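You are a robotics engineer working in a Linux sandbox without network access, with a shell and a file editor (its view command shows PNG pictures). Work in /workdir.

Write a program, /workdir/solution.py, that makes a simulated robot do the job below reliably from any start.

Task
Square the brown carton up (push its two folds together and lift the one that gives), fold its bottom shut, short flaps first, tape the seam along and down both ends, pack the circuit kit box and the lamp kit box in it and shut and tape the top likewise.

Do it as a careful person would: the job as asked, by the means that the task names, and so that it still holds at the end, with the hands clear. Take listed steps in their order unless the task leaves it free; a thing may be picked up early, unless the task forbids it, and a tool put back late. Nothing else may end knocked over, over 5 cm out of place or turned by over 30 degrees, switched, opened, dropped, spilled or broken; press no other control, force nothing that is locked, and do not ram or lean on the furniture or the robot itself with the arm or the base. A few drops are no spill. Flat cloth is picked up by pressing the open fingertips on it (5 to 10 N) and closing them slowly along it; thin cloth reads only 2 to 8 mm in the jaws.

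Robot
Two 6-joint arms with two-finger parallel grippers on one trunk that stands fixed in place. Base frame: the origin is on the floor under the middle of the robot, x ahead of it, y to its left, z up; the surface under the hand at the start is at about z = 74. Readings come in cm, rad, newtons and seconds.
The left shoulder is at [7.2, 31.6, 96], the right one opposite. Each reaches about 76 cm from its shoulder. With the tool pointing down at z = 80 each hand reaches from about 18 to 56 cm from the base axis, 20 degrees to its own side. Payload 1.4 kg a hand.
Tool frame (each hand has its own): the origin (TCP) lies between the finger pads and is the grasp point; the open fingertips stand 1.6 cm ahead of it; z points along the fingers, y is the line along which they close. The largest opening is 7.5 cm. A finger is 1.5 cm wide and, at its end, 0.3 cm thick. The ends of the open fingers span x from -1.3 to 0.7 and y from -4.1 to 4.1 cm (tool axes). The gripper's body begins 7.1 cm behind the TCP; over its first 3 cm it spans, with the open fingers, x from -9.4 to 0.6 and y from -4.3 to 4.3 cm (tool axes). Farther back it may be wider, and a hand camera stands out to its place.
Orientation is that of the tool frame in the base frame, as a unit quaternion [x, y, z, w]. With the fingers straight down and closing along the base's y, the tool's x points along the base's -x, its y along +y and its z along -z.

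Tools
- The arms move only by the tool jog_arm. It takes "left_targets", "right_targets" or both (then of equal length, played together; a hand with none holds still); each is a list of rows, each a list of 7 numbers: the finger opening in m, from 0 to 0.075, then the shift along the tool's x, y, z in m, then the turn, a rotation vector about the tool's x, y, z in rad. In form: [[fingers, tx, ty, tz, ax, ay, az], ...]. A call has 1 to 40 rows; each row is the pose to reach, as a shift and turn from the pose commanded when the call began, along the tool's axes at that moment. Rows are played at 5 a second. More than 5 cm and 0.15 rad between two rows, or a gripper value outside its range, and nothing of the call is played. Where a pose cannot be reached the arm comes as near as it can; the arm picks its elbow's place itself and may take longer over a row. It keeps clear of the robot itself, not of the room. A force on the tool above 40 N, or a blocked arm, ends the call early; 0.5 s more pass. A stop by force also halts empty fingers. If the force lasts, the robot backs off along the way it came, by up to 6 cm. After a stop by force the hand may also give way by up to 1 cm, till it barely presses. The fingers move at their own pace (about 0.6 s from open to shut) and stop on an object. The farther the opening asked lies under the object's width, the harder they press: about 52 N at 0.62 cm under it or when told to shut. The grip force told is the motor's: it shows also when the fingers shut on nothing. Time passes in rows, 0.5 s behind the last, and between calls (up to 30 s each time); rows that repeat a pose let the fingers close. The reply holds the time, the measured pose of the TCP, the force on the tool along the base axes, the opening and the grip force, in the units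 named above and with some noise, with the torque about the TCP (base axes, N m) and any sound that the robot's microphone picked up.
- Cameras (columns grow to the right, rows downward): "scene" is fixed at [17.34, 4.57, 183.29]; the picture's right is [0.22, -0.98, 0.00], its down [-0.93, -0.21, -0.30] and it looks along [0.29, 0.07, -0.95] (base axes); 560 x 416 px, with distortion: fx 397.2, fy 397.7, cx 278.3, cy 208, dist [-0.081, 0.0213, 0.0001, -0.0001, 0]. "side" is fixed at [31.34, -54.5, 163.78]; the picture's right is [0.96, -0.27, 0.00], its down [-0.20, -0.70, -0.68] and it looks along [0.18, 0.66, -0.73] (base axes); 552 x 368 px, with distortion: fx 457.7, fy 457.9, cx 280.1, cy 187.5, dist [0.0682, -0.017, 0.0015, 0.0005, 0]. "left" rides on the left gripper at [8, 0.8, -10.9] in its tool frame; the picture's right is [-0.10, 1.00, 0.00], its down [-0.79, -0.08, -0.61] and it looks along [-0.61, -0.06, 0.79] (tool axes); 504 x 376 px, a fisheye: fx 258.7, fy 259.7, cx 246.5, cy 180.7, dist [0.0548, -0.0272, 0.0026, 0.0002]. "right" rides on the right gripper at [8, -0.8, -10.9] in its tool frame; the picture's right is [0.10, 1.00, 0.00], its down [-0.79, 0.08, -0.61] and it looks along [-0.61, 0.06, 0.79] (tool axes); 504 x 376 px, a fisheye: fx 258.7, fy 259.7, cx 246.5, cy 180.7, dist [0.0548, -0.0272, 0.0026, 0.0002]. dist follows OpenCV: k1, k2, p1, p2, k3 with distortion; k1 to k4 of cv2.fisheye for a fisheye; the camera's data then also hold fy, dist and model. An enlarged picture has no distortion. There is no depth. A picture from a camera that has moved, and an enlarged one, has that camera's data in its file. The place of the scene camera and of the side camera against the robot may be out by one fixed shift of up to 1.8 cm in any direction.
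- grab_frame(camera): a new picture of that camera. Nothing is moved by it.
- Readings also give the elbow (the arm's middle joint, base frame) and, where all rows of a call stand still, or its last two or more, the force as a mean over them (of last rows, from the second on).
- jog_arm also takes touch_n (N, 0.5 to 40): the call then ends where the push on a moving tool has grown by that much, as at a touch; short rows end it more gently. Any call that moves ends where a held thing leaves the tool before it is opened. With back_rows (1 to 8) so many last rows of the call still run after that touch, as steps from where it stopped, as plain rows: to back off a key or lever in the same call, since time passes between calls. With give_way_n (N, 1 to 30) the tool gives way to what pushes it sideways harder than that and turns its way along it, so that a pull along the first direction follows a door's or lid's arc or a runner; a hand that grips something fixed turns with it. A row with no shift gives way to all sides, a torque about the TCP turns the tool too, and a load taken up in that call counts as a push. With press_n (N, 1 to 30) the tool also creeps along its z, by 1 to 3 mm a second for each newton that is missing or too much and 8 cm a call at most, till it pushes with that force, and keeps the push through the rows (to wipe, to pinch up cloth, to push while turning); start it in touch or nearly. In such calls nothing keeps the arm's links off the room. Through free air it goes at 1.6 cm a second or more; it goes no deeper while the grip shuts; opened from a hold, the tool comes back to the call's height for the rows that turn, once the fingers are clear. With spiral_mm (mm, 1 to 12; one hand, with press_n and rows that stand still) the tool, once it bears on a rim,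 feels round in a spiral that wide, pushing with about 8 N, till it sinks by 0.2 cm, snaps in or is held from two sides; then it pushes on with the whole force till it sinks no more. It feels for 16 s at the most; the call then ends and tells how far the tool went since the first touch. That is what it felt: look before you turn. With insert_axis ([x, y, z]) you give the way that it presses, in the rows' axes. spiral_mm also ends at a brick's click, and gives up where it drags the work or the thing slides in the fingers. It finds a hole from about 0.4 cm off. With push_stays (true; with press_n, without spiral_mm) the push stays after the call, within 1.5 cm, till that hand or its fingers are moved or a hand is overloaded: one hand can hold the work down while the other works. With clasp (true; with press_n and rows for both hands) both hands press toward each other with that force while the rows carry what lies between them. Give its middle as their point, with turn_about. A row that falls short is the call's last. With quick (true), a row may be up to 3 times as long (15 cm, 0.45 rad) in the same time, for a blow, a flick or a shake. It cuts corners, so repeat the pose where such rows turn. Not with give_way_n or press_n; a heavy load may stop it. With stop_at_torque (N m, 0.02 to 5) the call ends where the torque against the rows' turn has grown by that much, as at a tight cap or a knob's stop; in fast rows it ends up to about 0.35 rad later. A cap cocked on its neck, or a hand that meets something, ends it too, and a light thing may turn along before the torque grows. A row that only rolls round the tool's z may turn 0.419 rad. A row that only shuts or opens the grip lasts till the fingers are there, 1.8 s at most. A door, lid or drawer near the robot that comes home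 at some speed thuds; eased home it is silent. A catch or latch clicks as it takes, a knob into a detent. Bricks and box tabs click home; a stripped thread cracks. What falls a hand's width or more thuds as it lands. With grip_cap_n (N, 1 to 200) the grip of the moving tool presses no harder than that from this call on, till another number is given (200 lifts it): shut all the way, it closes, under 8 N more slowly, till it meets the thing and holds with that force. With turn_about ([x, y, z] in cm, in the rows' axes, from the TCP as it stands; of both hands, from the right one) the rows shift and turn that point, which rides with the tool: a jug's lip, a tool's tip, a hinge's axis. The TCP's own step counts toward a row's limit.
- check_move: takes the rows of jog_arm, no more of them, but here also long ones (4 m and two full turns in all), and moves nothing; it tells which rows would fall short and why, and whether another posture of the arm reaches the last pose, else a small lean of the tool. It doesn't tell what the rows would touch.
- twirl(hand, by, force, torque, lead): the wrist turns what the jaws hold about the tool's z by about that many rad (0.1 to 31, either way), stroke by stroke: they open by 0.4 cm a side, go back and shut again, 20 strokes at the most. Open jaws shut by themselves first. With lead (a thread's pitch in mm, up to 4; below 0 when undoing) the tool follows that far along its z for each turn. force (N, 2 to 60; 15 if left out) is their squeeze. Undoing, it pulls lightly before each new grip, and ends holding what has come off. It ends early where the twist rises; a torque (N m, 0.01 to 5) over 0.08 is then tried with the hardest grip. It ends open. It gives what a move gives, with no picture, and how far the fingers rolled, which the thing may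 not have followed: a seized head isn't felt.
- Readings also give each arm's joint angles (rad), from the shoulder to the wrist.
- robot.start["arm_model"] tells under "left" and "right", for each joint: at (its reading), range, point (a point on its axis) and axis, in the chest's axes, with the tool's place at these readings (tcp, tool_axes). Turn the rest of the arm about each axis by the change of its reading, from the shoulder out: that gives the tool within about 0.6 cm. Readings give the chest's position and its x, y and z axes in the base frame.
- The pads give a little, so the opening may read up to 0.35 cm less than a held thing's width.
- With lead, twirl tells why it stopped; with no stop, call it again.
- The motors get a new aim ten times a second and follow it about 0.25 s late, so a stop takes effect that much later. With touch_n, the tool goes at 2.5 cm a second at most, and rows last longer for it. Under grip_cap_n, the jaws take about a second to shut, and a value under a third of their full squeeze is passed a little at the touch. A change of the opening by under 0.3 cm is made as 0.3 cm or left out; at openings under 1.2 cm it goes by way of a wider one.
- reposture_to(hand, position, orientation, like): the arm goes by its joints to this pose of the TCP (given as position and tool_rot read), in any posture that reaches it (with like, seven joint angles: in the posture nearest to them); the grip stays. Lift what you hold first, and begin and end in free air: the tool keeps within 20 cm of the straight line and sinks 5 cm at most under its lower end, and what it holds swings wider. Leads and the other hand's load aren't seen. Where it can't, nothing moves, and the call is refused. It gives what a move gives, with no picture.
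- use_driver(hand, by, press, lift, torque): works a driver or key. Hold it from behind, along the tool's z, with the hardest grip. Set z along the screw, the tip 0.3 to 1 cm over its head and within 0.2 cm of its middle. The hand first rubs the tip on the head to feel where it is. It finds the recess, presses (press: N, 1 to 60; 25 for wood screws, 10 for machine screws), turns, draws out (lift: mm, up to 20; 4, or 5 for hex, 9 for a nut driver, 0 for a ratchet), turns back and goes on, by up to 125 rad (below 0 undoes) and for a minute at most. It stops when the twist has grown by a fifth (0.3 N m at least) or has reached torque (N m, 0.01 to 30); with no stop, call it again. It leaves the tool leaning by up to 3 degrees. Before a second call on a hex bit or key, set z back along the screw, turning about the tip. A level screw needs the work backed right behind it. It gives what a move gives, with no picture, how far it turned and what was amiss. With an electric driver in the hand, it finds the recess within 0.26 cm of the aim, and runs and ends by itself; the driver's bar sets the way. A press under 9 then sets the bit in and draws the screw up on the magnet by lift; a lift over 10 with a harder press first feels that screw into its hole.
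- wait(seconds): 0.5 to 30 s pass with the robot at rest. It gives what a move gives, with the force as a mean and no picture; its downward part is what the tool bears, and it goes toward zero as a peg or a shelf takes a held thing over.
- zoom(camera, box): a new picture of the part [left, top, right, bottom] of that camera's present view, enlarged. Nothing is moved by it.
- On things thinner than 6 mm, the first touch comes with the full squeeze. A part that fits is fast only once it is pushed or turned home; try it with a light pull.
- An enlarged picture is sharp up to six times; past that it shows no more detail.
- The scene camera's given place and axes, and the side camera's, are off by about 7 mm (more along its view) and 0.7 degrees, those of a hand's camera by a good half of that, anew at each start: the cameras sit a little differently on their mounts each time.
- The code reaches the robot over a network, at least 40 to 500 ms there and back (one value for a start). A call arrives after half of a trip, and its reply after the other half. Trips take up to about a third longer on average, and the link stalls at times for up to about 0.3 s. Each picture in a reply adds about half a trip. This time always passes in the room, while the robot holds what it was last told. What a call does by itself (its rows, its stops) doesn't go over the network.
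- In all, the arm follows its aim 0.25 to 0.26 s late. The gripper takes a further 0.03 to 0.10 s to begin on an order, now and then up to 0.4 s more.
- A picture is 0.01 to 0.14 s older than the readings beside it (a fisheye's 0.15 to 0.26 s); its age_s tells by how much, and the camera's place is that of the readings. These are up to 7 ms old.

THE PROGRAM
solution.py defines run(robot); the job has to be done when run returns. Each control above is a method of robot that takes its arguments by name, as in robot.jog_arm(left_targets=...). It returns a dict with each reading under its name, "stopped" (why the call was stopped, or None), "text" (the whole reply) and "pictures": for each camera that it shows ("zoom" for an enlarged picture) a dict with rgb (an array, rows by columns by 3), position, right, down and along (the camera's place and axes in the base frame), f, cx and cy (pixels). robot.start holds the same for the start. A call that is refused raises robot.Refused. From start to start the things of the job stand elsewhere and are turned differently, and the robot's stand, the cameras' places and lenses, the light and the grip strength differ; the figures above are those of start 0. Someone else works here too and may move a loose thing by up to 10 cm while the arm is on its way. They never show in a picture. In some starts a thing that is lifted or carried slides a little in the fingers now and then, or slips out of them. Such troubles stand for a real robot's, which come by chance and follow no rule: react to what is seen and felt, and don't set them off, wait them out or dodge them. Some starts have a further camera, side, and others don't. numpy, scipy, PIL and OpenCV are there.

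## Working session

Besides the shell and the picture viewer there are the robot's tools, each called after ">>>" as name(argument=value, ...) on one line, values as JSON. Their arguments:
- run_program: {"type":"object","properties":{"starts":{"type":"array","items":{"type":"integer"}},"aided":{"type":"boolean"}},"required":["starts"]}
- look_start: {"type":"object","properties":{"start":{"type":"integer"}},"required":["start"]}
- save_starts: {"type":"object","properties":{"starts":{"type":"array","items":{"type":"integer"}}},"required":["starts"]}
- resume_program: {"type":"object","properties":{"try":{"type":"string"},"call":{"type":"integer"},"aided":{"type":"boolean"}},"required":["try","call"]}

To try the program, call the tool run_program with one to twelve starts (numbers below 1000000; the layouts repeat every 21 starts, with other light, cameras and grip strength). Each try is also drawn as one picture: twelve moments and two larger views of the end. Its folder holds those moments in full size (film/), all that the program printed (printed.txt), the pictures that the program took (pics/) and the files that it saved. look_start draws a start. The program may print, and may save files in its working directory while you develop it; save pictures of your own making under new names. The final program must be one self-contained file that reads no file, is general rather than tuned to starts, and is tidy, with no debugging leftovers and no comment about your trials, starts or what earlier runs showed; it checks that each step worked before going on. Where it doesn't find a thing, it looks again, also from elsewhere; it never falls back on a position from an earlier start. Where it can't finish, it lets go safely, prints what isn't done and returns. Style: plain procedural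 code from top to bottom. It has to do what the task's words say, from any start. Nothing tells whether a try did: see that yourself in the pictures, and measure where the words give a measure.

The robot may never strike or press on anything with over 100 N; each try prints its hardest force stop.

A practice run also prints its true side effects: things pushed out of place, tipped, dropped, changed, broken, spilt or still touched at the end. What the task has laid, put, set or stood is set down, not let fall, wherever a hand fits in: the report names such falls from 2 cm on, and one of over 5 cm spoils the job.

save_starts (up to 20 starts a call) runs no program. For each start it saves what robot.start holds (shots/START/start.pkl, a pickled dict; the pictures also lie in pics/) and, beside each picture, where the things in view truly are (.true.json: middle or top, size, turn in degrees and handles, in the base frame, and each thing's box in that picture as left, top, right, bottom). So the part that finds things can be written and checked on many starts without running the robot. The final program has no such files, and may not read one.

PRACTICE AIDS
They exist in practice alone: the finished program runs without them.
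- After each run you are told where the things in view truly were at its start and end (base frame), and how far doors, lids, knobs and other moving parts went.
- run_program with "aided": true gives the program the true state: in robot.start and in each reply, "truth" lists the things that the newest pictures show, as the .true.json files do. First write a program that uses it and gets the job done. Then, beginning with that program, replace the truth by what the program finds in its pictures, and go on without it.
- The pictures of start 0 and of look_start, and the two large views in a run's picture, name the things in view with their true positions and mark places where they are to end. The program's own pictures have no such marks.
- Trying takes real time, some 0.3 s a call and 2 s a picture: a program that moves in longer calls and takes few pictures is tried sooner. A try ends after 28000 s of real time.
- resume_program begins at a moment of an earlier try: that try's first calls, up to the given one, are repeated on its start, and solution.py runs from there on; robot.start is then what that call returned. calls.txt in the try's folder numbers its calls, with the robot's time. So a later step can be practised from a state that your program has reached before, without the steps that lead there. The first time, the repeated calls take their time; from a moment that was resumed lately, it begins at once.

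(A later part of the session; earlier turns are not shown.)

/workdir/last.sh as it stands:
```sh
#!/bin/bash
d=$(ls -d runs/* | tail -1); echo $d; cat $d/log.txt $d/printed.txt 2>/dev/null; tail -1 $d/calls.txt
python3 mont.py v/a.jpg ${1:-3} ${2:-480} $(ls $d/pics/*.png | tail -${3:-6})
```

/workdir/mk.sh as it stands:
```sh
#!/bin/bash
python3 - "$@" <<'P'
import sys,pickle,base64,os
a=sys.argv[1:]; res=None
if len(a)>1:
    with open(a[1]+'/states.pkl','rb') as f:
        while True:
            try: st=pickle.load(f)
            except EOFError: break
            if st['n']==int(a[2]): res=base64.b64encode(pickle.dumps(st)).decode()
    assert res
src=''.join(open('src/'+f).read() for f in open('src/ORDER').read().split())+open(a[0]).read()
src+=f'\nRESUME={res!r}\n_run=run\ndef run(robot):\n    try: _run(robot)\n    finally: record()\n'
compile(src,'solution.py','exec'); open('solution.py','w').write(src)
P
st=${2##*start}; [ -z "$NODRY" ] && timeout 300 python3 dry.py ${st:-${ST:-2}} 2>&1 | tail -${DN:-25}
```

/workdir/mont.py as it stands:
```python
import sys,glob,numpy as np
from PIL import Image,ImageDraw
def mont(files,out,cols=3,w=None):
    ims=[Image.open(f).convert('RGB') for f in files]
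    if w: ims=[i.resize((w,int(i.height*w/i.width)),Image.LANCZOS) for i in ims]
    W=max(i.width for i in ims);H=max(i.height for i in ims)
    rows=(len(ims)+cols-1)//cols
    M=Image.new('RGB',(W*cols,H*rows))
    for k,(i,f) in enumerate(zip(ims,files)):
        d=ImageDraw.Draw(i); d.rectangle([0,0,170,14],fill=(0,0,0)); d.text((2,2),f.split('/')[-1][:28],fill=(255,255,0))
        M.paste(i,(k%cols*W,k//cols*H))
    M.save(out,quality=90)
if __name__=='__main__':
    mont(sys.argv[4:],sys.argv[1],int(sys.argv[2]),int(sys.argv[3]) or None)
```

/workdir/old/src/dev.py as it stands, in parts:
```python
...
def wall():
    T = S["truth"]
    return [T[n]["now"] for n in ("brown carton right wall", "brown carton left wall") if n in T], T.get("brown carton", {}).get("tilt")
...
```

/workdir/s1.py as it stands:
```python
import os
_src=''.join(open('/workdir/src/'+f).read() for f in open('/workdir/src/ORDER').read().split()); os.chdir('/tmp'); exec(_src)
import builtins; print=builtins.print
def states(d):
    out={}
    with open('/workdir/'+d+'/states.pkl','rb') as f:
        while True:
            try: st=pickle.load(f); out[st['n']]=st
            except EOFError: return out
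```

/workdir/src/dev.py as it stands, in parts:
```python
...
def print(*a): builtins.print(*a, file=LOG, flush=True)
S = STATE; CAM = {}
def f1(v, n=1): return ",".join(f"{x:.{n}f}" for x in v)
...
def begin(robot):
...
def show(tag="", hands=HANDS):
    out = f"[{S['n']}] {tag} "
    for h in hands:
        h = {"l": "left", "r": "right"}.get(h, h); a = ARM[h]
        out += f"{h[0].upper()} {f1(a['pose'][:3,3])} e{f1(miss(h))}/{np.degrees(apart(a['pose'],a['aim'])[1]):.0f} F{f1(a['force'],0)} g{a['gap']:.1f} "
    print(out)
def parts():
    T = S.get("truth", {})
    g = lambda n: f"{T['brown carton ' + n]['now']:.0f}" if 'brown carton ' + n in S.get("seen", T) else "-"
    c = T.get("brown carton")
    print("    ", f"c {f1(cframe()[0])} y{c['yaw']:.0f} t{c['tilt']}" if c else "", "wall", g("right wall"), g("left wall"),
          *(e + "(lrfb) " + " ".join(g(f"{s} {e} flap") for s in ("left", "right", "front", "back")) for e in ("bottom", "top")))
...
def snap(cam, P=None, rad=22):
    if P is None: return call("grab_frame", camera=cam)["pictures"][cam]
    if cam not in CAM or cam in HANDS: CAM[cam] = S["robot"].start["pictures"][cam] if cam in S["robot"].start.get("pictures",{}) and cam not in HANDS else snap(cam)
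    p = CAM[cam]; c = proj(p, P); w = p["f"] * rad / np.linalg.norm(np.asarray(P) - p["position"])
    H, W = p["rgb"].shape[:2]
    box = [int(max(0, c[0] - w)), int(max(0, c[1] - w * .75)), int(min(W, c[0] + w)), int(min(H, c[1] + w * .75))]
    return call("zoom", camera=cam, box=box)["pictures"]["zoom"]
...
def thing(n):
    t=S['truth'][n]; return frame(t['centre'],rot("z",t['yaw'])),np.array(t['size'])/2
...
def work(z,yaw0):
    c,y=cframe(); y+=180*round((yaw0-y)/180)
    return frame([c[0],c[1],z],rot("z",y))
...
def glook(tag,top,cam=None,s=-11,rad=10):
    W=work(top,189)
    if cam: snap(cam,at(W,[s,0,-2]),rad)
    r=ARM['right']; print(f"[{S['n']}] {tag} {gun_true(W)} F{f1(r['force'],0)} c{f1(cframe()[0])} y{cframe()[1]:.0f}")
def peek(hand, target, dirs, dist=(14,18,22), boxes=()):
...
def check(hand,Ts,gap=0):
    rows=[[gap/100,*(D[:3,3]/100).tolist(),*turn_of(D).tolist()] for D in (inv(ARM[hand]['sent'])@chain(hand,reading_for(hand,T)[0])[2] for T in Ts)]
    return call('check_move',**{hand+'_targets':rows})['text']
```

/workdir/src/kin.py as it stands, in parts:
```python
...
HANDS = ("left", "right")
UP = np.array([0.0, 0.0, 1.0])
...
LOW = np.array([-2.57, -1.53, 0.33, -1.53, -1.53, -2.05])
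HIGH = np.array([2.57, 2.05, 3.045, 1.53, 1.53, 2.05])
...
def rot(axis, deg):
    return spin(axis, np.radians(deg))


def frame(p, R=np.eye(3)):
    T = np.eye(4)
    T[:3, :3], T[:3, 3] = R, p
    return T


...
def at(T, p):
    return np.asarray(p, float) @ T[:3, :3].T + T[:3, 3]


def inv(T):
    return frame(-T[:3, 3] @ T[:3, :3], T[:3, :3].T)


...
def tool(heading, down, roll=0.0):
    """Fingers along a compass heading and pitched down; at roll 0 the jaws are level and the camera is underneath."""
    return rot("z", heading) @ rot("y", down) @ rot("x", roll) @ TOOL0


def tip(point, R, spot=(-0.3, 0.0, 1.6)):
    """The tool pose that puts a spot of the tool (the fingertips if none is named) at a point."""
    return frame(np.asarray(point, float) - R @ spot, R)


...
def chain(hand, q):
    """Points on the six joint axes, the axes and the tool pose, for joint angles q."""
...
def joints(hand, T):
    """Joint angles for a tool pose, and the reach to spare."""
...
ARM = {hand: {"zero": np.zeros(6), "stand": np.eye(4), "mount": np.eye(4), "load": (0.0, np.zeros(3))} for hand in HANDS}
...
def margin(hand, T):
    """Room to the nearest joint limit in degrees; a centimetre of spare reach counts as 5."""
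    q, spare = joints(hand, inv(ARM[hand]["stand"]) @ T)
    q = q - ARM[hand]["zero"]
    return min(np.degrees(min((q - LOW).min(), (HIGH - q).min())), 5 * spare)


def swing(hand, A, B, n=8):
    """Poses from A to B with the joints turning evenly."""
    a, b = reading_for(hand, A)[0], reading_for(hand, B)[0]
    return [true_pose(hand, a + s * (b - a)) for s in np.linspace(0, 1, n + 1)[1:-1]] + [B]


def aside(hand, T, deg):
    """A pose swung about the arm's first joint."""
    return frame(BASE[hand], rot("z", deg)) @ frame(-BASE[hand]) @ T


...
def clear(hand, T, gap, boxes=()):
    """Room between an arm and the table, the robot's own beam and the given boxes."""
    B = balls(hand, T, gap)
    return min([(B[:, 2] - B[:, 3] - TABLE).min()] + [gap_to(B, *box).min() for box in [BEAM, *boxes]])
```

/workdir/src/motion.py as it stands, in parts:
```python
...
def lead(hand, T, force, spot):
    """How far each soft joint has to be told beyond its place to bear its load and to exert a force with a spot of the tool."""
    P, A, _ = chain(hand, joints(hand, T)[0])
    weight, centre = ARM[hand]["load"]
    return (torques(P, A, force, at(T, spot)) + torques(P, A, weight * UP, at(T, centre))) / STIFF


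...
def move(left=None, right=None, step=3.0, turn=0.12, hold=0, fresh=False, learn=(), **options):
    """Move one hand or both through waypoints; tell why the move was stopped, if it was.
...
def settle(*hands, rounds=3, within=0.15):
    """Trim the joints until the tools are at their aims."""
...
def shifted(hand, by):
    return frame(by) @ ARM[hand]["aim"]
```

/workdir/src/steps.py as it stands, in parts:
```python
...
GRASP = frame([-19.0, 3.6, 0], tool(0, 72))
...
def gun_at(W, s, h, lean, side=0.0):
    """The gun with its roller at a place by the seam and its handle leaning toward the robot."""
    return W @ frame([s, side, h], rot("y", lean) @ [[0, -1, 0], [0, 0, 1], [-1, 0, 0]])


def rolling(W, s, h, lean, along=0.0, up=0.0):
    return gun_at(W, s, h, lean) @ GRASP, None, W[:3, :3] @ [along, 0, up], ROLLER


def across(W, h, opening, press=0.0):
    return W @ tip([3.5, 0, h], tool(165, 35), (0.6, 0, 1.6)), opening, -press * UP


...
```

>>> resume_program(try="runs/052_start2", call=171, aided=true)

```text
start 2: the program ran to its end; ended at 338 s after 5 calls; force stops 0; side effects: carton front bottom is still touched; tape gun is still touched; picture: runs/056_start2/film.png
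truly, at the start (base frame, cm): brown carton middle [48.0, 4.7, 74.2], turned -104.0 degrees; circuit kit box middle [49.1, 32.3, 77.2], turned 18.0 degrees; brown carton inside top [43.6, 5.8, 81.8], turned -104.0 degrees; lamp kit box middle [45.8, 46.6, 77.2], turned -130.0 degrees; red tape gun middle [54.0, -29.7, 76.9], turned 16.0 degrees; brown carton right bottom flap middle [35.2, -11.1, 74.4], turned to -0.0 degrees (shut 90.0, open 0.0); brown carton right wall middle [43.4, -13.2, 74.4], turned to 2.0 degrees (shut 90.0, open 0.0); brown carton back bottom flap middle [35.7, -7.6, 75.1], turned to 0.0 degrees (shut 90.0, open 0.0); brown carton back wall middle [44.3, -9.8, 75.1], turned to 178.0 degrees (shut 90.0, open 0.0); brown carton back top flap middle [52.9, -12.0, 75.1], turned to 0.0 degrees (shut 90.0, open 0.0); scrap tray middle [56.5, -63.0, 75.5], turned -90.0 degrees
truly, at the end (base frame, cm): brown carton middle [42.4, -2.1, 86.6], turned -170.0 degrees; circuit kit box middle [49.1, 32.3, 77.2], turned 18.0 degrees; brown carton inside top [43.8, -9.7, 91.1], turned -170.0 degrees; lamp kit box middle [45.8, 46.6, 77.2], turned -130.0 degrees; brown carton front bottom flap middle [43.1, -5.9, 91.7], turned to 90.3 degrees (shut 90.0, open 0.0); brown carton back bottom flap middle [44.2, -13.6, 91.7], turned to 90.1 degrees (shut 90.0, open 0.0); brown carton left bottom flap middle [50.9, -8.3, 91.3], turned to 90.0 degrees (shut 90.0, open 0.0); red tape gun middle [23.2, -12.9, 103.2], turned 11.0 degrees; brown carton right bottom flap middle [36.4, -11.1, 91.3], turned to 90.0 degrees (shut 90.0, open 0.0); brown carton right wall middle [32.7, -11.7, 86.6], turned to 88.5 degrees (shut 90.0, open 0.0); brown carton front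 top flap middle [42.4, -1.9, 77.8], turned to -3.1 degrees (shut 90.0, open 0.0); brown carton right top flap middle [32.6, -11.7, 78.1], turned to 0.0 degrees (shut 90.0, open 0.0); carton leaflet middle [76.5, 13.9, 87.3], turned -89.0 degrees
truly, parts that move: brown carton right bottom flap turns from 90 (shut) to 0 (open) degrees: -0 at the start, -0 to 90 on the way, 90 at the end; brown carton right wall turns from 90 (shut) to 0 (open) degrees: 2 at the start, 2 to 88.5 on the way, 88.5 at the end; brown carton back bottom flap turns from 90 (shut) to 0 (open) degrees: 0 at the start, 0 to 90.1 on the way, 90.1 at the end; brown carton back wall turns from 90 (shut) to 0 (open) degrees: 178 at the start, 178 to 178 on the way, 178 at the end; brown carton back top flap turns from 90 (shut) to 0 (open) degrees: 0 at the start, 0 to 4.2 on the way, 4.2 at the end; brown carton front bottom flap turns from 90 (shut) to 0 (open) degrees: 90.3 at the start, 90.3 to 90.3 on the way, 90.3 at the end; brown carton left bottom flap turns from 90 (shut) to 0 (open) degrees: 90 at the start, 90 to 90 on the way, 90 at the end; brown carton front top flap turns from 90 (shut) to 0 (open) degrees: -3 at the start, -3.1 to -3 on the way, -3.1 at the end
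```

```bash
cd /workdir && cat $(ls -d runs/* | tail -1)/log.txt
```

```text
(43.5, -9) 91.9 [10, 10, 10, 8, 6, 6, 5, 5, 1] [np.float64(10.8), np.float64(9.0), np.float64(7.4), np.float64(5.8), np.float64(4.9), np.float64(4.5), np.float64(3.9), np.float64(3.2), np.float64(1.8)]
right hand would fall short: row 9 (row 9: the arm would meet the robot's body; short by 1.0 cm and 0.052 rad; no clear posture reaches the last pose from here; it does with the tool turned by [-0.227, 0.052, 0.105] rad about the base axes)
(43.5, -9) 85 [6, 3, 0, -2, -3, -4, -6, -6, -11] [np.float64(5.0), np.float64(3.2), np.float64(1.8), np.float64(0.3), np.float64(-0.7), np.float64(-0.7), np.float64(-0.8), np.float64(-1.8), np.float64(-2.8)]
right hand would fall short: row 4, 5, 6, 7, 8, 9 (row 4: the arm would meet the robot's body; short by 0.8 cm and 0.0 rad; no clear posture reaches the last pose from here; it does with the tool turned by [-0.454, 0.087, 0.227] rad about the base axes)
(47, -9) 85 [10, 9, 7, 5, 5, 3, 2, 1, -4] [np.float64(6.9), np.float64(5.1), np.float64(3.5), np.float64(2.2), np.float64(1.8), np.float64(0.9), np.float64(-0.0), np.float64(-0.7), np.float64(-2.4)]
right hand would fall short: row 7, 8, 9 (row 7: the arm would meet the robot's body; short by 0.5 cm and 0.0 rad; no clear posture reaches the last pose from here; it does with the tool turned by [-0.471, 0.087, 0.227] rad about the base axes)
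(50, -9) 85 [10, 10, 10, 10, 10, 10, 8, 7, 2] [np.float64(8.5), np.float64(7.0), np.float64(5.8), np.float64(5.0), np.float64(4.8), np.float64(3.8), np.float64(2.8), np.float64(1.9), np.float64(0.6)]
every row is in reach
(44, -4) 85 [-1, -4, -6, -7, -10, -17, -26, -40, -82] [np.float64(5.2), np.float64(3.5), np.float64(2.2), np.float64(0.3), np.float64(-0.7), np.float64(-0.7), np.float64(-0.7), np.float64(-1.3), np.float64(-2.8)]
right hand would fall short: row 2, 3, 4, 5, 6, 7, 8, 9 (row 2: joint 3 at its end (1 is at the shoulder); short by 1.8 cm and 0.0 rad; no clear posture reaches the last pose from here; it does with the tool turned by [-0.471, 0.105, 0.227] rad about the base axes)
```

```bash
cd /workdir
cat > /tmp/t.py <<'E'
exec(open('/workdir/s1.py').read())
ARM['right']['load']=(4.4,np.array([0,0,0]))
def score(V,G,pts):
    R=V[:3,:3]; out=[]
    ARM['right']['load']=(4.4,at(inv(G),[-11.5,4.5,0]))
    for s,h,l,f in pts:
        T=gun_at(V,s,h,l)@G; m=margin('right',T)
        if m>-10:
            q=joints('right',T)[0]+lead('right',T,R@[f,0,0],inv(G)[:3,3]); T2=chain('right',q)[2]
            m=min(m,np.degrees(min((q-LOW).min(),(HIGH-q).min()))+2)
            if s>0: m=min(m,3*(clear('right',T2,2.2)-1.5))
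        out.append(m)
    return min(out)
far=lambda l:[(-12.2,-3.5,l,10),(-13.2,-3.5,l+2,0),(-12.2,0,l+8,10),(-10,1.5,28,0)]
near=[(12.1,-1,55,-12),(12.1,-6.5,55,-12),(12.5,-6.5,40,-8),(14,-6.5,44,0),(13,2,48,0),(10,1.2,50,0)]
for top in (91.9,85):
  print('top',top)
  for p in (54,60,66,72,78):
    G=frame([-18.5,3.6,0],tool(0,p))
    for y in (-4,-8,-12,-16):
        row=[]
        for hd in (174,178,182,186,190,194,198):
            V=lambda x,y=y: frame([x,y,top],rot("z",hd))
            a=[score(V(x),G,far(16)) for x in (41,43,45)]
            b=[score(V(x,y+(x-43)*np.tan(np.radians(hd-180))),G,near) for x in (43,45,47,49,51)]
            if max(a)>5 and max(b)>5: row.append(f"h{hd} far {f1(a,0)} near {f1(b,0)}")
        if row: print(p,y,' | '.join(row))
E
python3 /tmp/t.py
```

```text
top 91.9
54 -4 h186 far 14,9,0 near 2,3,5,8,11 | h190 far 11,2,-7 near 3,5,7,10,14
54 -8 h178 far 11,12,12 near -4,-1,2,4,6 | h182 far 16,16,8 near 1,2,3,6,8 | h186 far 15,9,-4 near 3,4,5,8,11 | h190 far 6,-4,-9 near 6,7,9,11,14
54 -12 h178 far 19,19,13 near 2,2,3,4,6 | h182 far 15,11,4 near 4,4,5,7,9 | h186 far 7,1,-12 near 8,8,9,11,13
54 -16 h174 far 20,18,14 near -4,3,3,4,6 | h178 far 13,10,5 near 6,6,6,7,9 | h182 far 5,1,-8 near 13,12,12,12,14
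60 -4 h182 far 7,8,9 near -2,-0,2,4,5 | h186 far 13,12,3 near -0,2,5,8,11 | h190 far 13,4,-6 near 2,4,7,11,14
60 -8 h178 far 10,10,11 near -2,-1,1,3,6 | h182 far 15,16,10 near -1,0,2,5,8 | h186 far 19,11,2 near 1,3,5,8,11 | h190 far 8,-1,-8 near 6,8,10,13,16
60 -12 h178 far 19,19,15 near -1,-0,1,3,6 | h182 far 17,13,7 near 2,3,5,7,10 | h186 far 8,2,-11 near 9,9,11,13,15
60 -16 h174 far 23,21,18 near 1,1,2,3,6 | h178 far 15,11,7 near 5,5,6,8,10 | h182 far 5,1,-8 near 8,13,14,15,16
66 -4 h186 far 11,12,6 near -1,1,5,8,11 | h190 far 15,5,-5 near 1,4,8,12,16 | h194 far 5,-5,-14 near 6,9,13,17,20
66 -8 h178 far 8,8,9 near -4,-3,-0,3,6 | h182 far 14,15,13 near -3,-1,2,5,9 | h186 far 19,12,3 near 0,2,5,9,12 | h190 far 9,-0,-8 near 7,9,11,15,18
66 -12 h178 far 18,18,17 near -3,-2,0,3,7 | h182 far 18,15,8 near 1,3,5,8,11 | h186 far 8,1,-12 near 11,11,13,15,15
66 -16 h174 far 19,19,19 near -1,-1,1,3,6 | h178 far 16,12,8 near 5,6,7,9,12
72 -4 h186 far 8,9,8 near -2,1,5,7,9 | h190 far 13,7,-5 near 1,5,9,13,17 | h194 far 6,-5,-14 near 8,11,14,14,14
72 -8 h182 far 12,12,13 near -4,-2,2,6,10 | h186 far 13,12,4 near -0,3,6,10,14 | h190 far 10,-1,-8 near 9,11,11,12,12
72 -12 h178 far 13,13,13 near -5,-3,0,4,7 | h182 far 12,12,8 near 1,3,6,9,13 | h186 far 6,-1,-13 near 6,8,9,9,10
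72 -16 h174 far 12,12,12 near -3,-2,0,3,7 | h178 far 12,12,8 near 7,7,9,11,11
78 -4 h190 far 7,7,-5 near 2,6,10,13,13 | h194 far 6,-5,-16 near 7,8,8,8,8
78 -8 h182 far 6,7,7 near -5,-2,2,6,7 | h186 far 6,6,5 near -1,3,7,11,11 | h190 far 7,-5,-10 near 5,5,6,6,6
78 -12 h178 far 7,7,7 near -7,-3,0,4,8 | h182 far 6,6,6 near 1,4,7,8,9
78 -16 h174 far 6,6,6 near -5,-3,0,4,8 | h178 far 7,7,6 near 4,5,5,6,6
top 85
54 -4 h190 far 19,16,6 near -11,-8,-3,1,5 | h194 far 17,8,-5 near -8,-4,0,4,9 | h198 far 9,-5,-10 near -1,2,5,10,14
54 -8 h190 far 23,16,6 near -9,-6,-3,1,5 | h194 far 15,8,-7 near -1,1,4,7,11
54 -12 h190 far 15,10,2 near 0,2,4,7,9 | h194 far 7,-1,-13 near 0,4,8,14,15
54 -16 h186 far 14,10,4 near -1,1,4,9,11 | h190 far 6,0,-10 near -1,2,6,11,14
60 -4 h190 far 19,17,7 near -10,-6,-1,3,8 | h194 far 17,8,-5 near -6,-2,3,7,12 | h198 far 9,-5,-11 near 2,5,9,13,15
60 -8 h190 far 24,15,6 near -7,-4,-0,4,8 | h194 far 14,6,-7 near 0,5,8,11,14
60 -12 h186 far 23,19,11 near -5,-3,-1,3,6 | h190 far 14,8,-1 near -1,2,7,11,13
60 -16 h182 far 21,17,13 near -2,-1,2,4,7 | h186 far 12,7,0 near -2,-0,4,10,13
66 -4 h186 far 11,12,13 near -11,-6,-2,3,7 | h190 far 18,17,7 near -8,-4,1,6,11 | h194 far 17,7,-5 near -3,1,6,10,13 | h198 far 7,-5,-13 near 3,9,12,12,14
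66 -8 h186 far 19,19,15 near -12,-7,-3,2,6 | h190 far 18,15,5 near -4,-1,3,7,12 | h194 far 12,3,-8 near -0,5,11,12,12
66 -12 h186 far 18,18,10 near -3,1,3,7,10 | h190 far 11,4,-11 near -2,2,8,10,11
66 -16 h182 far 19,15,11 near -4,-2,3,9,12 | h186 far 8,3,-6 near -4,0,6,6,8
72 -4 h190 far 13,13,8 near -5,-1,4,7,11 | h194 far 12,6,-5 near 0,5,9,11,12
72 -8 h186 far 13,12,12 near -9,-4,0,5,9 | h190 far 12,12,3 near -2,3,7,10,11 | h194 far 8,-5,-10 near 1,5,6,7,8
72 -12 h182 far 12,12,12 near -10,-6,-2,3,7 | h186 far 13,13,7 near -4,1,7,9,10
72 -16 h178 far 12,12,12 near -5,-3,-0,3,7 | h182 far 13,11,6 near -6,-1,4,6,7
78 -4 h190 far 7,7,6 near -11,-3,2,6,11 | h194 far 6,4,-7 near 3,8,8,8,8
78 -8 h186 far 6,6,6 near -8,-1,2,5,9 | h190 far 7,7,-5 near -1,5,6,6,6
78 -12 h182 far 6,6,6 near -7,-3,2,6,9
78 -16 h178 far 7,7,7 near -7,-1,5,6,6
```

```bash
cd /workdir && cat > e38.py <<'E'
def run(robot):
    begin(robot); W=work(91.9,189); V = W @ frame([-0.8, 0.8, 1.0]); top=91.9; R=W[:3,:3]
    def go(s,h,l,fs,fh,tag,**k):
        move(right=rolling(V,s,h,l,fs,fh),step=.4,turn=.05,hold=1,**k); glook(tag,top)
    T = gun_at(V, -14, 1, 32) @ GRASP
    move(right=swing("right", ARM["right"]["aim"], aside("right", T, -18)) + swing("right", aside("right", T, -18), T, 3) + [rolling(V, -14, -2, 28)], hold=1)
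    go(-12.3,-2,26,5,0,'wall',learn=HANDS)
    D=frame(R@[2.5,0,0]); V=D@V
    move(left=across(D@W,.4,4.8,10),right=rolling(V,-12.3,-2,24,8,0),step=.4,hold=1); glook('slid',top); parts()
    W=work(91.9,189); V = W @ frame([-0.8, 0.8, 1.0])
    move(left=across(W,.4,4.8,22)[:2]+(R@[-5,0,-22],),right=rolling(V,-13.5,-2,22),step=.4,hold=1)
    go(-13.3,-3.3,17,0,0,'low',learn=HANDS)
    go(-12.3,-3.3,17,6,0,'wall',learn=HANDS)
    go(-12.3,-3.3,17,12,0,'press')
    for h,l in ((-2.3,18),(-1.3,20),(-.3,23),(.5,24)):
        go(-12.3,h,l,12,2,'up')
    go(-11.4,1.6,26,0,0,'over',learn=HANDS)
    go(-10,1.2,27,0,-4,'over',learn=HANDS)
    go(-8,1.2,28,0,-7,'press',learn=HANDS); parts()
    snap('side',at(W,[-11,0,-2]),9); snap('scene',at(W,[-11,0,-2]),9)
    move(left=[shifted("left", R @ [3, -2, 2.5]), shifted("left", R @ [6, -14, 6])], fresh=True)
    move(left=swing("left", ARM["left"]["aim"], tip(at(W, [2, -20, 10]), tool(-60, 45)), 3))
    go(0,1.2,40,0,-7,'top',learn=HANDS)
    peek('left',at(W,[-11,0,-2]),[R@d for d in ([-1,-1,.3],[-1,-1,.6],[-.7,-1,.3],[-1,-.6,.6])],boxes=[(W@frame([0,0,-9]),np.array([11,7.5,9])),thing('carton leaflet') if 'carton leaflet' in S['truth'] else (frame([80,14,85]),np.array([10,25,12]))])
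E
./mk.sh e38.py runs/052_start2 148
```

```text
!! [151] right margin -6.7 clear 19.5 [ 6. 64. 14. 94. 73. 74.]
!! [152] right margin -9.5 clear 19.2 [ 6. 66. 14. 97. 72. 74.]
!! [153] right margin -10.1 clear 19.2 [ 6. 66. 14. 98. 72. 74.]
!! [154] right margin -10.1 clear 19.2 [ 6. 66. 14. 98. 72. 74.]
!! [155] right margin -10.3 clear 19.3 [ 6. 65. 14. 98. 72. 74.]
!! [156] right margin -10.1 clear 19.5 [ 6. 64. 14. 98. 72. 73.]
!! [157] right margin -9.4 clear 19.8 [ 6. 63. 14. 97. 73. 73.]
!! [158] right margin -0.6 clear 20.0 [ 6. 54. 29. 88. 73. 73.]
!! [159] right margin 0.4 clear 20.2 [ 6. 53. 31. 87. 73. 73.]
!! [160] right margin 7.1 clear 22.6 [ 6. 44. 45. 81. 73. 73.]
dry ok, calls to 169
```

>>> resume_program(try="runs/052_start2", call=148, aided=true)

```text
start 2: the program ran to its end; ended at 335 s after 21 calls; force stops 0; side effects: carton right is still touched; carton right top is still touched; tape gun is still touched; picture: runs/057_start2/film.png
truly, at the start (base frame, cm): brown carton middle [48.0, 4.7, 74.2], turned -104.0 degrees; circuit kit box middle [49.1, 32.3, 77.2], turned 18.0 degrees; brown carton inside top [43.6, 5.8, 81.8], turned -104.0 degrees; lamp kit box middle [45.8, 46.6, 77.2], turned -130.0 degrees; red tape gun middle [54.0, -29.7, 76.9], turned 16.0 degrees; brown carton right bottom flap middle [35.2, -11.1, 74.4], turned to -0.0 degrees (shut 90.0, open 0.0); brown carton right wall middle [43.4, -13.2, 74.4], turned to 2.0 degrees (shut 90.0, open 0.0); brown carton back bottom flap middle [35.7, -7.6, 75.1], turned to 0.0 degrees (shut 90.0, open 0.0); brown carton back wall middle [44.3, -9.8, 75.1], turned to 178.0 degrees (shut 90.0, open 0.0); brown carton back top flap middle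 [52.9, -12.0, 75.1], turned to 0.0 degrees (shut 90.0, open 0.0); scrap tray middle [56.5, -63.0, 75.5], turned -90.0 degrees
truly, at the end (base frame, cm): brown carton middle [27.1, -3.0, 86.6], turned -171.0 degrees; circuit kit box middle [49.1, 32.3, 77.2], turned 18.0 degrees; brown carton inside top [28.3, -10.5, 91.1], turned -171.0 degrees; lamp kit box middle [45.8, 46.6, 77.2], turned -130.0 degrees; red tape gun middle [34.4, -11.3, 106.4], turned 9.0 degrees; brown carton left wall middle [39.2, -8.8, 86.7], turned to 88.7 degrees (shut 90.0, open 0.0); brown carton back bottom flap middle [28.7, -15.2, 94.0], turned to 53.0 degrees (shut 90.0, open 0.0); brown carton left bottom flap middle [35.4, -9.3, 91.4], turned to 89.3 degrees (shut 90.0, open 0.0); brown carton front bottom flap middle [27.7, -6.7, 92.2], turned to 81.9 degrees (shut 90.0, open 0.0); brown carton left top flap middle [39.2, -8.8, 78.2], turned to 0.0 degrees (shut 90.0, open 0.0); brown carton right bottom flap middle [20.9, -11.8, 91.4], turned to 89.0 degrees (shut 90.0, open 0.0); brown carton back wall middle [29.2, -18.2, 86.6], turned to 91.3 degrees (shut 90.0, open 0.0); brown carton right wall middle [17.1, -12.3, 86.6], turned to 88.7 degrees (shut 90.0, open 0.0); brown carton front top flap middle [27.1, -3.0, 77.8], turned to 0.3 degrees (shut 90.0, open 0.0); carton leaflet middle [76.5, 13.9, 87.3], turned -89.0 degrees; brown carton back top flap middle [29.2, -18.1, 77.8], turned to 0.6 degrees (shut 90.0, open 0.0)
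truly, parts that move: brown carton right bottom flap turns from 90 (shut) to 0 (open) degrees: -0 at the start, -0 to 90 on the way, 89 at the end; brown carton right wall turns from 90 (shut) to 0 (open) degrees: 2 at the start, 2 to 88.7 on the way, 88.7 at the end; brown carton back bottom flap turns from 90 (shut) to 0 (open) degrees: 0 at the start, 0 to 90.3 on the way, 53 at the end; brown carton back wall turns from 90 (shut) to 0 (open) degrees: 178 at the start, 91.3 to 178 on the way, 91.3 at the end; brown carton back top flap turns from 90 (shut) to 0 (open) degrees: 0 at the start, 0 to 0.6 on the way, 0.6 at the end; brown carton front bottom flap turns from 90 (shut) to 0 (open) degrees: 89 at the start, 81.8 to 90.3 on the way, 81.9 at the end; brown carton left bottom flap turns from 90 (shut) to 0 (open) degrees: 89.7 at the start, 89.3 to 90 on the way, 89.3 at the end; brown carton right top flap turns from 90 (shut) to 0 (open) degrees: 0 at the start, 0 to 0.1 on the way, 0.1 at the end
```

```bash
cd /workdir && ./last.sh 3 500 3 2>&1 | grep -v '^ *File\|^    [a-zW~]\|^ *$\|^!!'
```

```text
runs/057_start2
[150] wall roller true -12.9,0.8,-2.9 l26 read -13.2,0.8,-1.6 l25 F14,-1,-2 c43.5,-9.2,86.6 y-170
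[151] slid roller true -12.6,0.7,-3.1 l19 read -13.1,0.8,-1.6 l17 F13,-2,-3 c38.8,-9.8,86.6 y-169
     c 38.8,-9.8,86.6 y-169 t90 wall 88 88 bottom(lrfb) 90 90 90 90 top(lrfb) - 0 1 1
[153] low roller true -13.5,0.5,-3.5 l18 read -14.5,0.6,-2.1 l18 F-11,2,-7 c38.8,-9.8,86.6 y-169
[154] wall roller true -12.7,0.4,-4.0 l18 read -13.1,0.5,-2.6 l17 F15,-1,-3 c38.7,-9.8,86.7 y-169
[155] heard rip
[155] press roller true -12.6,0.5,-4.2 l17 read -13.0,0.4,-2.7 l15 F12,-2,-2 c38.1,-9.9,86.6 y-169
[156] heard rip
[156] up roller true -12.7,0.5,-2.7 l18 read -13.0,0.5,-1.3 l15 F-4,3,-6 c38.1,-9.9,86.6 y-169
[157] up roller true -12.6,0.3,-2.2 l19 read -12.9,0.5,-0.8 l17 F14,-2,-3 c37.9,-9.9,86.8 y-169
[158] up roller true -12.3,0.4,-1.3 l20 read -12.7,0.6,0.1 l18 F14,-0,-3 c37.3,-9.9,87.1 y-169
[159] heard rip
[159] up roller true -12.4,0.4,-0.5 l22 read -12.6,0.5,0.9 l19 F14,-1,-2 c37.2,-9.9,87.1 y-169
[160] over roller true -12.2,0.8,1.9 l30 read -12.8,1.3,3.1 l29 F8,-1,-2 c37.6,-9.9,86.6 y-168
[161] over roller true -12.2,1.6,0.5 l30 read -12.5,1.9,1.6 l29 F8,-2,-1 c37.6,-9.9,86.6 y-168
[162] press roller true -11.9,1.7,0.6 l35 read -11.8,2.0,1.5 l33 F9,-1,0 c37.6,-9.9,86.6 y-168
     c 37.6,-9.9,86.6 y-168 t90 wall 88 88 bottom(lrfb) 90 90 90 90 top(lrfb) - 0 1 1
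[167] top roller true -11.9,1.5,0.6 l43 read -11.8,2.1,1.5 l41 F4,1,-2 c28.1,-10.5,86.6 y-171
peek margin 13.424475800054976
169 334.7 s grab_frame
```

View /workdir/v/a.jpg

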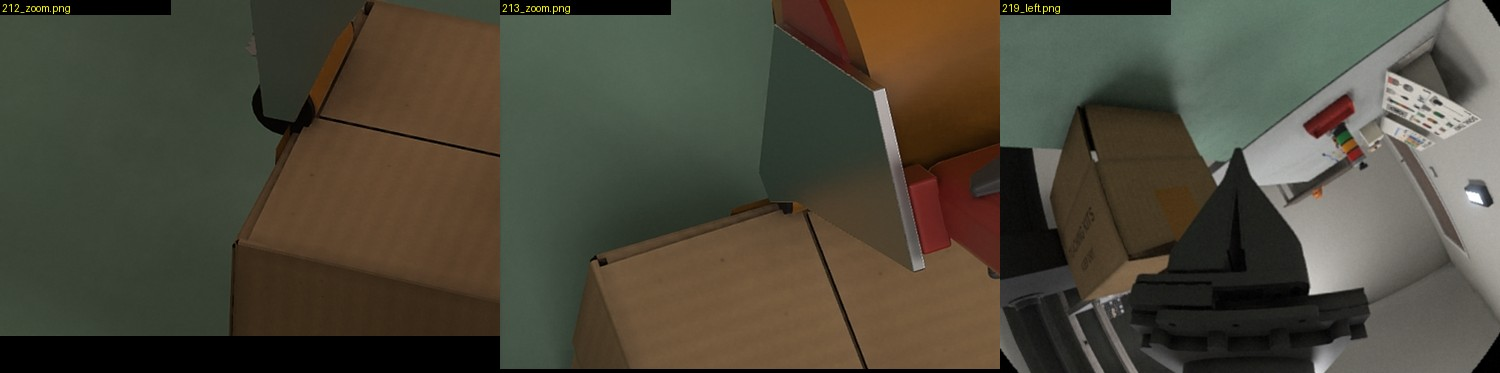

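```bash
cd /workdir
cat > /tmp/t.py <<'E'
exec(open('/workdir/s1.py').read())
def L(W,phi,tau,z):
    R=rot("y",phi)@tool(90,0)@rot("y",tau)
    return W@tip([0,-7.7,z-W[2,3]],R)
for c,hd in (((42,-10),187),((46,-6),187),((46,-6),200),((48,-4),180),((46,0),190)):
  W=frame([*c,0],rot("z",hd)); print(c,hd)
  for z in (92,85.6,80.3):
    row=[]
    for phi in range(-135,136,15):
        best=max((min(margin('left',L(W,phi,t,z)),5*clear('left',L(W,phi,t,z),6)),t) for t in range(-30,31,10))
        row.append(f"{phi}:{best[0]:.0f}({best[1]})")
    print('  ',z,' '.join(row))
E
python3 /tmp/t.py
```

```text
(42, -10) 187
   92 -135:-0(-30) -120:8(-30) -105:11(-30) -90:14(10) -75:15(10) -60:17(10) -45:20(10) -30:27(30) -15:35(30) 0:43(30) 15:52(30) 30:44(30) 45:36(30) 60:30(30) 75:12(30) 90:6(-20) 105:6(-10) 120:-5(0) 135:-18(0)
   85.6 -135:-0(-30) -120:8(-30) -105:-0(0) -90:7(10) -75:15(10) -60:17(10) -45:20(10) -30:27(30) -15:35(30) 0:43(30) 15:45(30) 30:39(30) 45:33(30) 60:14(30) 75:-5(30) 90:-2(-20) 105:0(-10) 120:-14(-10) 135:-18(0)
   80.3 -135:-0(-30) -120:2(-30) -105:-5(0) -90:4(20) -75:10(10) -60:12(30) -45:16(30) -30:16(30) -15:16(30) 0:17(30) 15:18(30) 30:20(30) 45:18(30) 60:2(30) 75:-14(30) 90:-8(-20) 105:-6(-10) 120:-14(-10) 135:-20(0)
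(46, -6) 187
   92 -135:4(-30) -120:12(-30) -105:15(-20) -90:15(0) -75:16(0) -60:17(0) -45:18(30) -30:25(30) -15:31(30) 0:38(30) 15:45(30) 30:48(30) 45:39(30) 60:32(30) 75:13(30) 90:7(-10) 105:1(-10) 120:-3(0) 135:-18(0)
   85.6 -135:4(-30) -120:12(-30) -105:6(-10) -90:8(10) -75:9(10) -60:11(10) -45:18(30) -30:25(30) -15:31(30) 0:38(30) 15:45(30) 30:43(30) 45:36(30) 60:17(30) 75:-3(30) 90:-1(-20) 105:1(-10) 120:-11(0) 135:-18(0)
   80.3 -135:4(-30) -120:4(-30) -105:-0(-10) -90:8(10) -75:9(10) -60:8(20) -45:16(30) -30:16(30) -15:16(30) 0:17(30) 15:18(30) 30:20(30) 45:18(30) 60:5(30) 75:-12(30) 90:-2(-20) 105:-0(-10) 120:-13(-30) 135:-18(0)
(46, -6) 200
   92 -135:-5(-30) -120:5(-30) -105:7(-30) -90:12(20) -75:21(10) -60:25(10) -45:28(10) -30:32(30) -15:41(30) 0:51(30) 15:48(30) 30:41(30) 45:34(30) 60:29(30) 75:11(30) 90:3(-30) 105:4(-10) 120:-9(0) 135:-18(0)
   85.6 -135:-5(-30) -120:5(-30) -105:-7(0) -90:8(20) -75:14(20) -60:18(10) -45:24(20) -30:32(30) -15:41(30) 0:43(30) 15:43(30) 30:36(30) 45:30(30) 60:13(30) 75:-5(30) 90:-2(-30) 105:-2(-20) 120:-10(-10) 135:-20(0)
   80.3 -135:-5(-30) -120:-4(-30) -105:-12(0) -90:3(20) -75:11(20) -60:15(30) -45:16(30) -30:16(30) -15:16(30) 0:17(30) 15:18(30) 30:20(30) 45:17(30) 60:1(30) 75:-15(30) 90:-8(-30) 105:-2(-20) 120:-10(-10) 135:-25(0)
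(48, -4) 180
   92 -135:14(-30) -120:18(-30) -105:23(-30) -90:17(-10) -75:9(-10) -60:8(0) -45:8(0) -30:15(20) -15:27(30) 0:32(30) 15:36(30) 30:40(30) 45:45(30) 60:38(30) 75:18(30) 90:9(0) 105:8(0) 120:-3(0) 135:-2(-20)
   85.6 -135:14(-30) -120:18(-30) -105:18(-10) -90:9(-10) -75:8(0) -60:8(0) -45:10(20) -30:15(20) -15:27(30) 0:32(30) 15:36(30) 30:40(30) 45:44(30) 60:25(30) 75:5(10) 90:-0(0) 105:-1(0) 120:3(-20) 135:4(-30)
   80.3 -135:4(-30) -120:4(-30) -105:5(-30) -90:8(0) -75:8(0) -60:3(10) -45:6(20) -30:16(30) -15:16(30) 0:17(30) 15:18(30) 30:20(30) 45:18(30) 60:14(30) 75:-2(10) 90:-2(-10) 105:-6(0) 120:-1(-20) 135:4(-30)
(46, 0) 190
   92 -135:8(-30) -120:14(-30) -105:12(-20) -90:11(0) -75:12(0) -60:13(0) -45:15(30) -30:24(30) -15:29(30) 0:35(30) 15:41(30) 30:41(30) 45:32(30) 60:25(20) 75:9(30) 90:3(-10) 105:-5(0) 120:2(-30) 135:-5(-30)
   85.6 -135:8(-30) -120:14(-30) -105:2(-10) -90:3(10) -75:4(10) -60:8(20) -45:19(30) -30:24(30) -15:29(30) 0:35(30) 15:41(30) 30:36(30) 45:28(30) 60:12(30) 75:-10(30) 90:-8(-10) 105:-7(-10) 120:2(-30) 135:-5(-30)
   80.3 -135:4(-30) -120:4(-30) -105:-4(-10) -90:3(10) -75:4(10) -60:8(20) -45:16(30) -30:16(30) -15:16(30) 0:17(30) 15:18(30) 30:20(30) 45:18(30) 60:-1(30) 75:-19(10) 90:-14(-10) 105:-7(-10) 120:2(-30) 135:-5(-30)
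```

```bash
cd /workdir && cat > e39.py <<'E'
def clasp(W, z, roll, out=0.0, force=0.0):
    """Waypoints for both hands at the middle of the long walls: the left with open fingers, the right as a pivot."""
    left = W @ tip([0, -7.7 - out, z - W[2, 3]], rot("y", roll) @ tool(90, 0) @ rot("y", 25))
    right = W @ tip([0, 7.7 + out, z - W[2, 3]], tool(-120, 30))
    return {"left": (left, 6.0, force * W[:3, 1]), "right": (right, 0.0, -force * W[:3, 1])}
def both(ways):
    return {hand: [way[hand] for way in ways] for hand in HANDS}
def tell(tag):
    c=S['truth']['brown carton']; show(tag); print('     ',c['centre'],c['yaw'],c['tilt'],c['foot_top_z'],S['truth']['brown carton back wall']['centre'])
def run(robot):
    begin(robot); W=work(91.9,189)
    W2=frame([45,-6,91.9],rot("z",189))
    a=clasp(W,90,-45,7)
    move(**{h:[(T,a[h][1]) for T in swing(h,ARM[h]['aim'],frame(UP*4)@a[h][0])] for h in HANDS},fresh=True)
    for A,z0,top,z1 in ((W,85.6,91.5,85.2),(W2,85.2,88.5,80.3)):
        move(**both([clasp(A,z0,-45,3),clasp(A,z0,-45,1)]),hold=1,fresh=True); settle(*HANDS,rounds=2,within=.3); tell('ready')
        move(**both([clasp(A,z0,-45,0),clasp(A,z0,-45,0,9)]),step=.6,hold=2); tell('clasped')
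        move(**both([clasp(A,top,-45,0,9),clasp(W2,top,-45,0,9)]),step=1,hold=1); tell('up')
        move(**both([clasp(W2,top,r,0,9) for r in (-20,0,20,45)]),turn=.08,hold=1,learn=HANDS); tell('turned'); snap('scene',[45,-6,86],24)
        move(**both([clasp(W2,z1+1,45,0,9)]),step=1,hold=1,learn=HANDS); tell('low')
        move(**both([clasp(W2,z1-.3,45,0,9)]),step=.4,hold=1,learn=HANDS); tell('down')
        move(**both([clasp(W2,z1-.3,45,0,0),clasp(W2,z1,45,3)]),step=.6,hold=1); tell('free')
    move(**both([clasp(W2,88,20,7),clasp(W2,96,0,9)]),fresh=True); snap('scene',[45,-6,86],24); parts()
E
./mk.sh e39.py runs/052_start2 186
```

```text
dry ok, calls to 205
```

>>> resume_program(try="runs/052_start2", call=186, aided=true)

```text
start 2: the program ran to its end; ended at 421 s after 22 calls; force stops 0; side effects: none; picture: runs/058_start2/film.png
truly, at the start (base frame, cm): brown carton middle [48.0, 4.7, 74.2], turned -104.0 degrees; circuit kit box middle [49.1, 32.3, 77.2], turned 18.0 degrees; brown carton inside top [43.6, 5.8, 81.8], turned -104.0 degrees; lamp kit box middle [45.8, 46.6, 77.2], turned -130.0 degrees; red tape gun middle [54.0, -29.7, 76.9], turned 16.0 degrees; brown carton right bottom flap middle [35.2, -11.1, 74.4], turned to -0.0 degrees (shut 90.0, open 0.0); brown carton right wall middle [43.4, -13.2, 74.4], turned to 2.0 degrees (shut 90.0, open 0.0); brown carton back bottom flap middle [35.7, -7.6, 75.1], turned to 0.0 degrees (shut 90.0, open 0.0); brown carton back wall middle [44.3, -9.8, 75.1], turned to 178.0 degrees (shut 90.0, open 0.0); brown carton back top flap middle [52.9, -12.0, 75.1], turned to 0.0 degrees (shut 90.0, open 0.0); scrap tray middle [56.5, -63.0, 75.5], turned -90.0 degrees
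truly, at the end (base frame, cm): brown carton middle [42.4, 1.3, 85.4], turned -79.0 degrees; circuit kit box middle [49.1, 32.3, 77.2], turned 18.0 degrees; lamp kit box middle [45.8, 46.6, 77.2], turned -130.0 degrees; brown carton back wall middle [45.3, -13.8, 85.3], turned to 91.5 degrees (shut 90.0, open 0.0); brown carton back top flap middle [36.6, -15.4, 85.3], turned to 0.9 degrees (shut 90.0, open 0.0); brown carton right wall middle [43.9, -6.5, 96.5], turned to 88.5 degrees (shut 90.0, open 0.0); brown carton front top flap middle [33.6, -0.4, 85.4], turned to -0.4 degrees (shut 90.0, open 0.0); brown carton back bottom flap middle [49.6, -9.0, 85.4], turned to 89.7 degrees (shut 90.0, open 0.0); brown carton front bottom flap middle [48.1, -1.5, 85.3], turned to 90.0 degrees (shut 90.0, open 0.0); brown carton right top flap middle [35.6, -8.1, 96.5], turned to 0.0 degrees (shut 90.0, open 0.0); brown carton right bottom flap middle [48.5, -5.6, 92.7], turned to 89.7 degrees (shut 90.0, open 0.0); red tape gun middle [54.0, -29.9, 76.9], turned 17.0 degrees; brown carton left wall middle [43.8, -6.0, 74.2], turned to 88.5 degrees (shut 90.0, open 0.0); brown carton left top flap middle [35.5, -7.6, 74.3], turned to 1.2 degrees (shut 90.0, open 0.0); carton leaflet middle [76.5, 13.9, 87.3], turned -89.0 degrees
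truly, parts that move: brown carton right bottom flap turns from 90 (shut) to 0 (open) degrees: -0 at the start, -0 to 90 on the way, 89.7 at the end; brown carton right wall turns from 90 (shut) to 0 (open) degrees: 2 at the start, 2 to 88.5 on the way, 88.5 at the end; brown carton back bottom flap turns from 90 (shut) to 0 (open) degrees: 0 at the start, 0 to 89.9 on the way, 89.7 at the end; brown carton back wall turns from 90 (shut) to 0 (open) degrees: 178 at the start, 91.5 to 178 on the way, 91.5 at the end; brown carton back top flap turns from 90 (shut) to 0 (open) degrees: 0 at the start, 0 to 1 on the way, 0.9 at the end; brown carton front bottom flap turns from 90 (shut) to 0 (open) degrees: 90.3 at the start, 90 to 90.3 on the way, 90 at the end; brown carton left bottom flap turns from 90 (shut) to 0 (open) degrees: 90 at the start, 89.7 to 90 on the way, 89.7 at the end; brown carton left wall turns from 90 (shut) to 0 (open) degrees: 88.5 at the start, 88.5 to 88.5 on the way, 88.5 at the end
```

```bash
cd /workdir && ./last.sh 3 500 3 2>&1 | grep -v '^ *File\|^    [a-zW~]\|^ *$'
```

```text
runs/058_start2
[189] ready L 42.2,0.9,86.0 e0.2,-0.1,0.1/0 F-6,2,2 g6.0 R 44.9,-19.2,86.2 e0.0,-0.0,0.0/0 F4,-0,-1 g0.0 
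      [42.4, -1.6, 86.6] -169.0 90 [81.6, 91.7] [45.1, -16.7, 86.6]
[190] clasped L 42.2,-0.0,85.9 e-0.1,-0.0,-0.0/0 F-8,11,2 g6.0 R 44.9,-18.3,86.2 e0.2,-0.1,0.0/1 F3,-11,-2 g0.0 
      [42.3, -1.6, 86.6] -168.0 90 [81.6, 91.7] [45.1, -16.7, 86.6]
[191] up L 43.9,3.2,91.6 e0.1,0.0,-0.1/1 F-10,7,-1 g6.0 R 45.8,-15.2,92.2 e0.1,-0.1,0.2/1 F1,-10,1 g0.0 
      [43.0, 1.4, 90.8] -170.0 89 [79.1, 102.5] [46.0, -13.7, 91.5]
[192] turned L 43.3,3.2,91.6 e-0.0,0.1,-0.2/2 F-1,8,2 g6.0 R 45.8,-15.1,92.0 e0.1,-0.0,-0.0/0 F-2,-7,-1 g0.0 
      [42.1, 1.5, 85.7] -2.0 91 [74.3, 97.0] [44.9, -13.6, 85.8]
[194] low L 43.1,3.0,86.3 e-0.2,-0.1,-0.2/0 F-1,9,4 g6.0 R 45.5,-15.2,86.8 e-0.1,-0.2,0.1/1 F2,-7,3 g0.0 
      [42.3, 1.4, 85.4] -85.0 91 [74.4, 96.4] [45.2, -13.7, 85.4]
[195] down L 43.4,2.9,86.2 e0.2,-0.2,1.0/2 F-9,14,8 g6.0 R 46.3,-15.2,85.9 e0.6,-0.2,0.5/2 F1,-12,6 g0.0 
      [42.7, 1.2, 85.4] -79.0 91 [74.4, 96.3] [45.8, -13.8, 85.3]
[196] free L 43.4,6.3,85.7 e0.6,0.3,0.2/2 F2,-2,-4 g6.0 R 46.3,-18.3,85.7 e0.2,-0.3,-0.1/1 F-5,2,1 g0.0 
      [42.8, 1.3, 85.4] -79.0 91 [74.4, 96.4] [45.8, -13.8, 85.3]
[199] ready L 43.7,4.4,85.5 e0.0,0.2,0.0/0 F-3,2,1 g6.0 R 46.0,-16.0,85.7 e0.2,-0.0,0.0/0 F1,0,-2 g0.0 
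      [42.8, 1.3, 85.4] -79.0 91 [74.4, 96.4] [45.8, -13.8, 85.3]
[200] clasped L 43.7,3.3,85.7 e-0.1,0.1,0.3/1 F-3,12,2 g6.0 R 45.6,-15.0,85.6 e-0.1,-0.0,-0.1/0 F7,-12,-3 g0.0 
      [42.8, 1.5, 85.4] -84.0 91 [74.4, 96.4] [44.8, -13.7, 85.4]
[201] up L 43.6,3.3,88.5 e-0.2,0.0,-0.3/1 F-3,8,-4 g6.0 R 46.0,-15.0,89.0 e0.4,0.1,-0.0/2 F2,-9,-4 g0.0 
      [42.6, 1.4, 88.0] 99.0 89 [77.1, 99.0] [45.2, -13.7, 88.7]
[202] turned L 43.2,3.2,88.8 e-0.1,0.0,0.0/2 F-0,10,3 g6.0 R 45.6,-15.1,89.0 e-0.0,-0.1,-0.1/0 F-0,-8,-1 g0.0 
      [42.9, 1.6, 85.4] -122.0 91 [74.4, 96.5] [45.8, -13.5, 85.5]
[204] low L 43.2,3.2,81.5 e-0.1,0.0,-0.1/1 F-5,11,5 g6.0 R 45.5,-15.1,82.1 e-0.2,-0.1,0.3/1 F1,-8,4 g0.0 
      [42.3, 1.4, 85.4] -80.0 91 [74.4, 96.4] [45.2, -13.7, 85.3]
[205] down L 43.4,3.2,80.4 e0.1,0.1,0.1/1 F-6,11,5 g6.0 R 45.8,-15.0,80.8 e0.2,0.0,0.3/1 F-2,-10,5 g0.0 
      [42.3, 1.3, 85.4] -80.0 91 [74.4, 96.4] [45.3, -13.7, 85.3]
[206] free L 43.1,6.2,80.6 e0.3,0.1,0.0/1 F2,-2,-4 g6.0 R 46.3,-18.2,80.7 e0.2,-0.2,-0.1/1 F-4,2,-0 g0.0 
      [42.4, 1.3, 85.4] -79.0 91 [74.4, 96.4] [45.3, -13.8, 85.3]
     c 43.8,-6.2,85.3 y-79 t91 wall 88 88 bottom(lrfb) 90 90 90 90 top(lrfb) 1 0 -0 1
208 420.7 s zoom
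```

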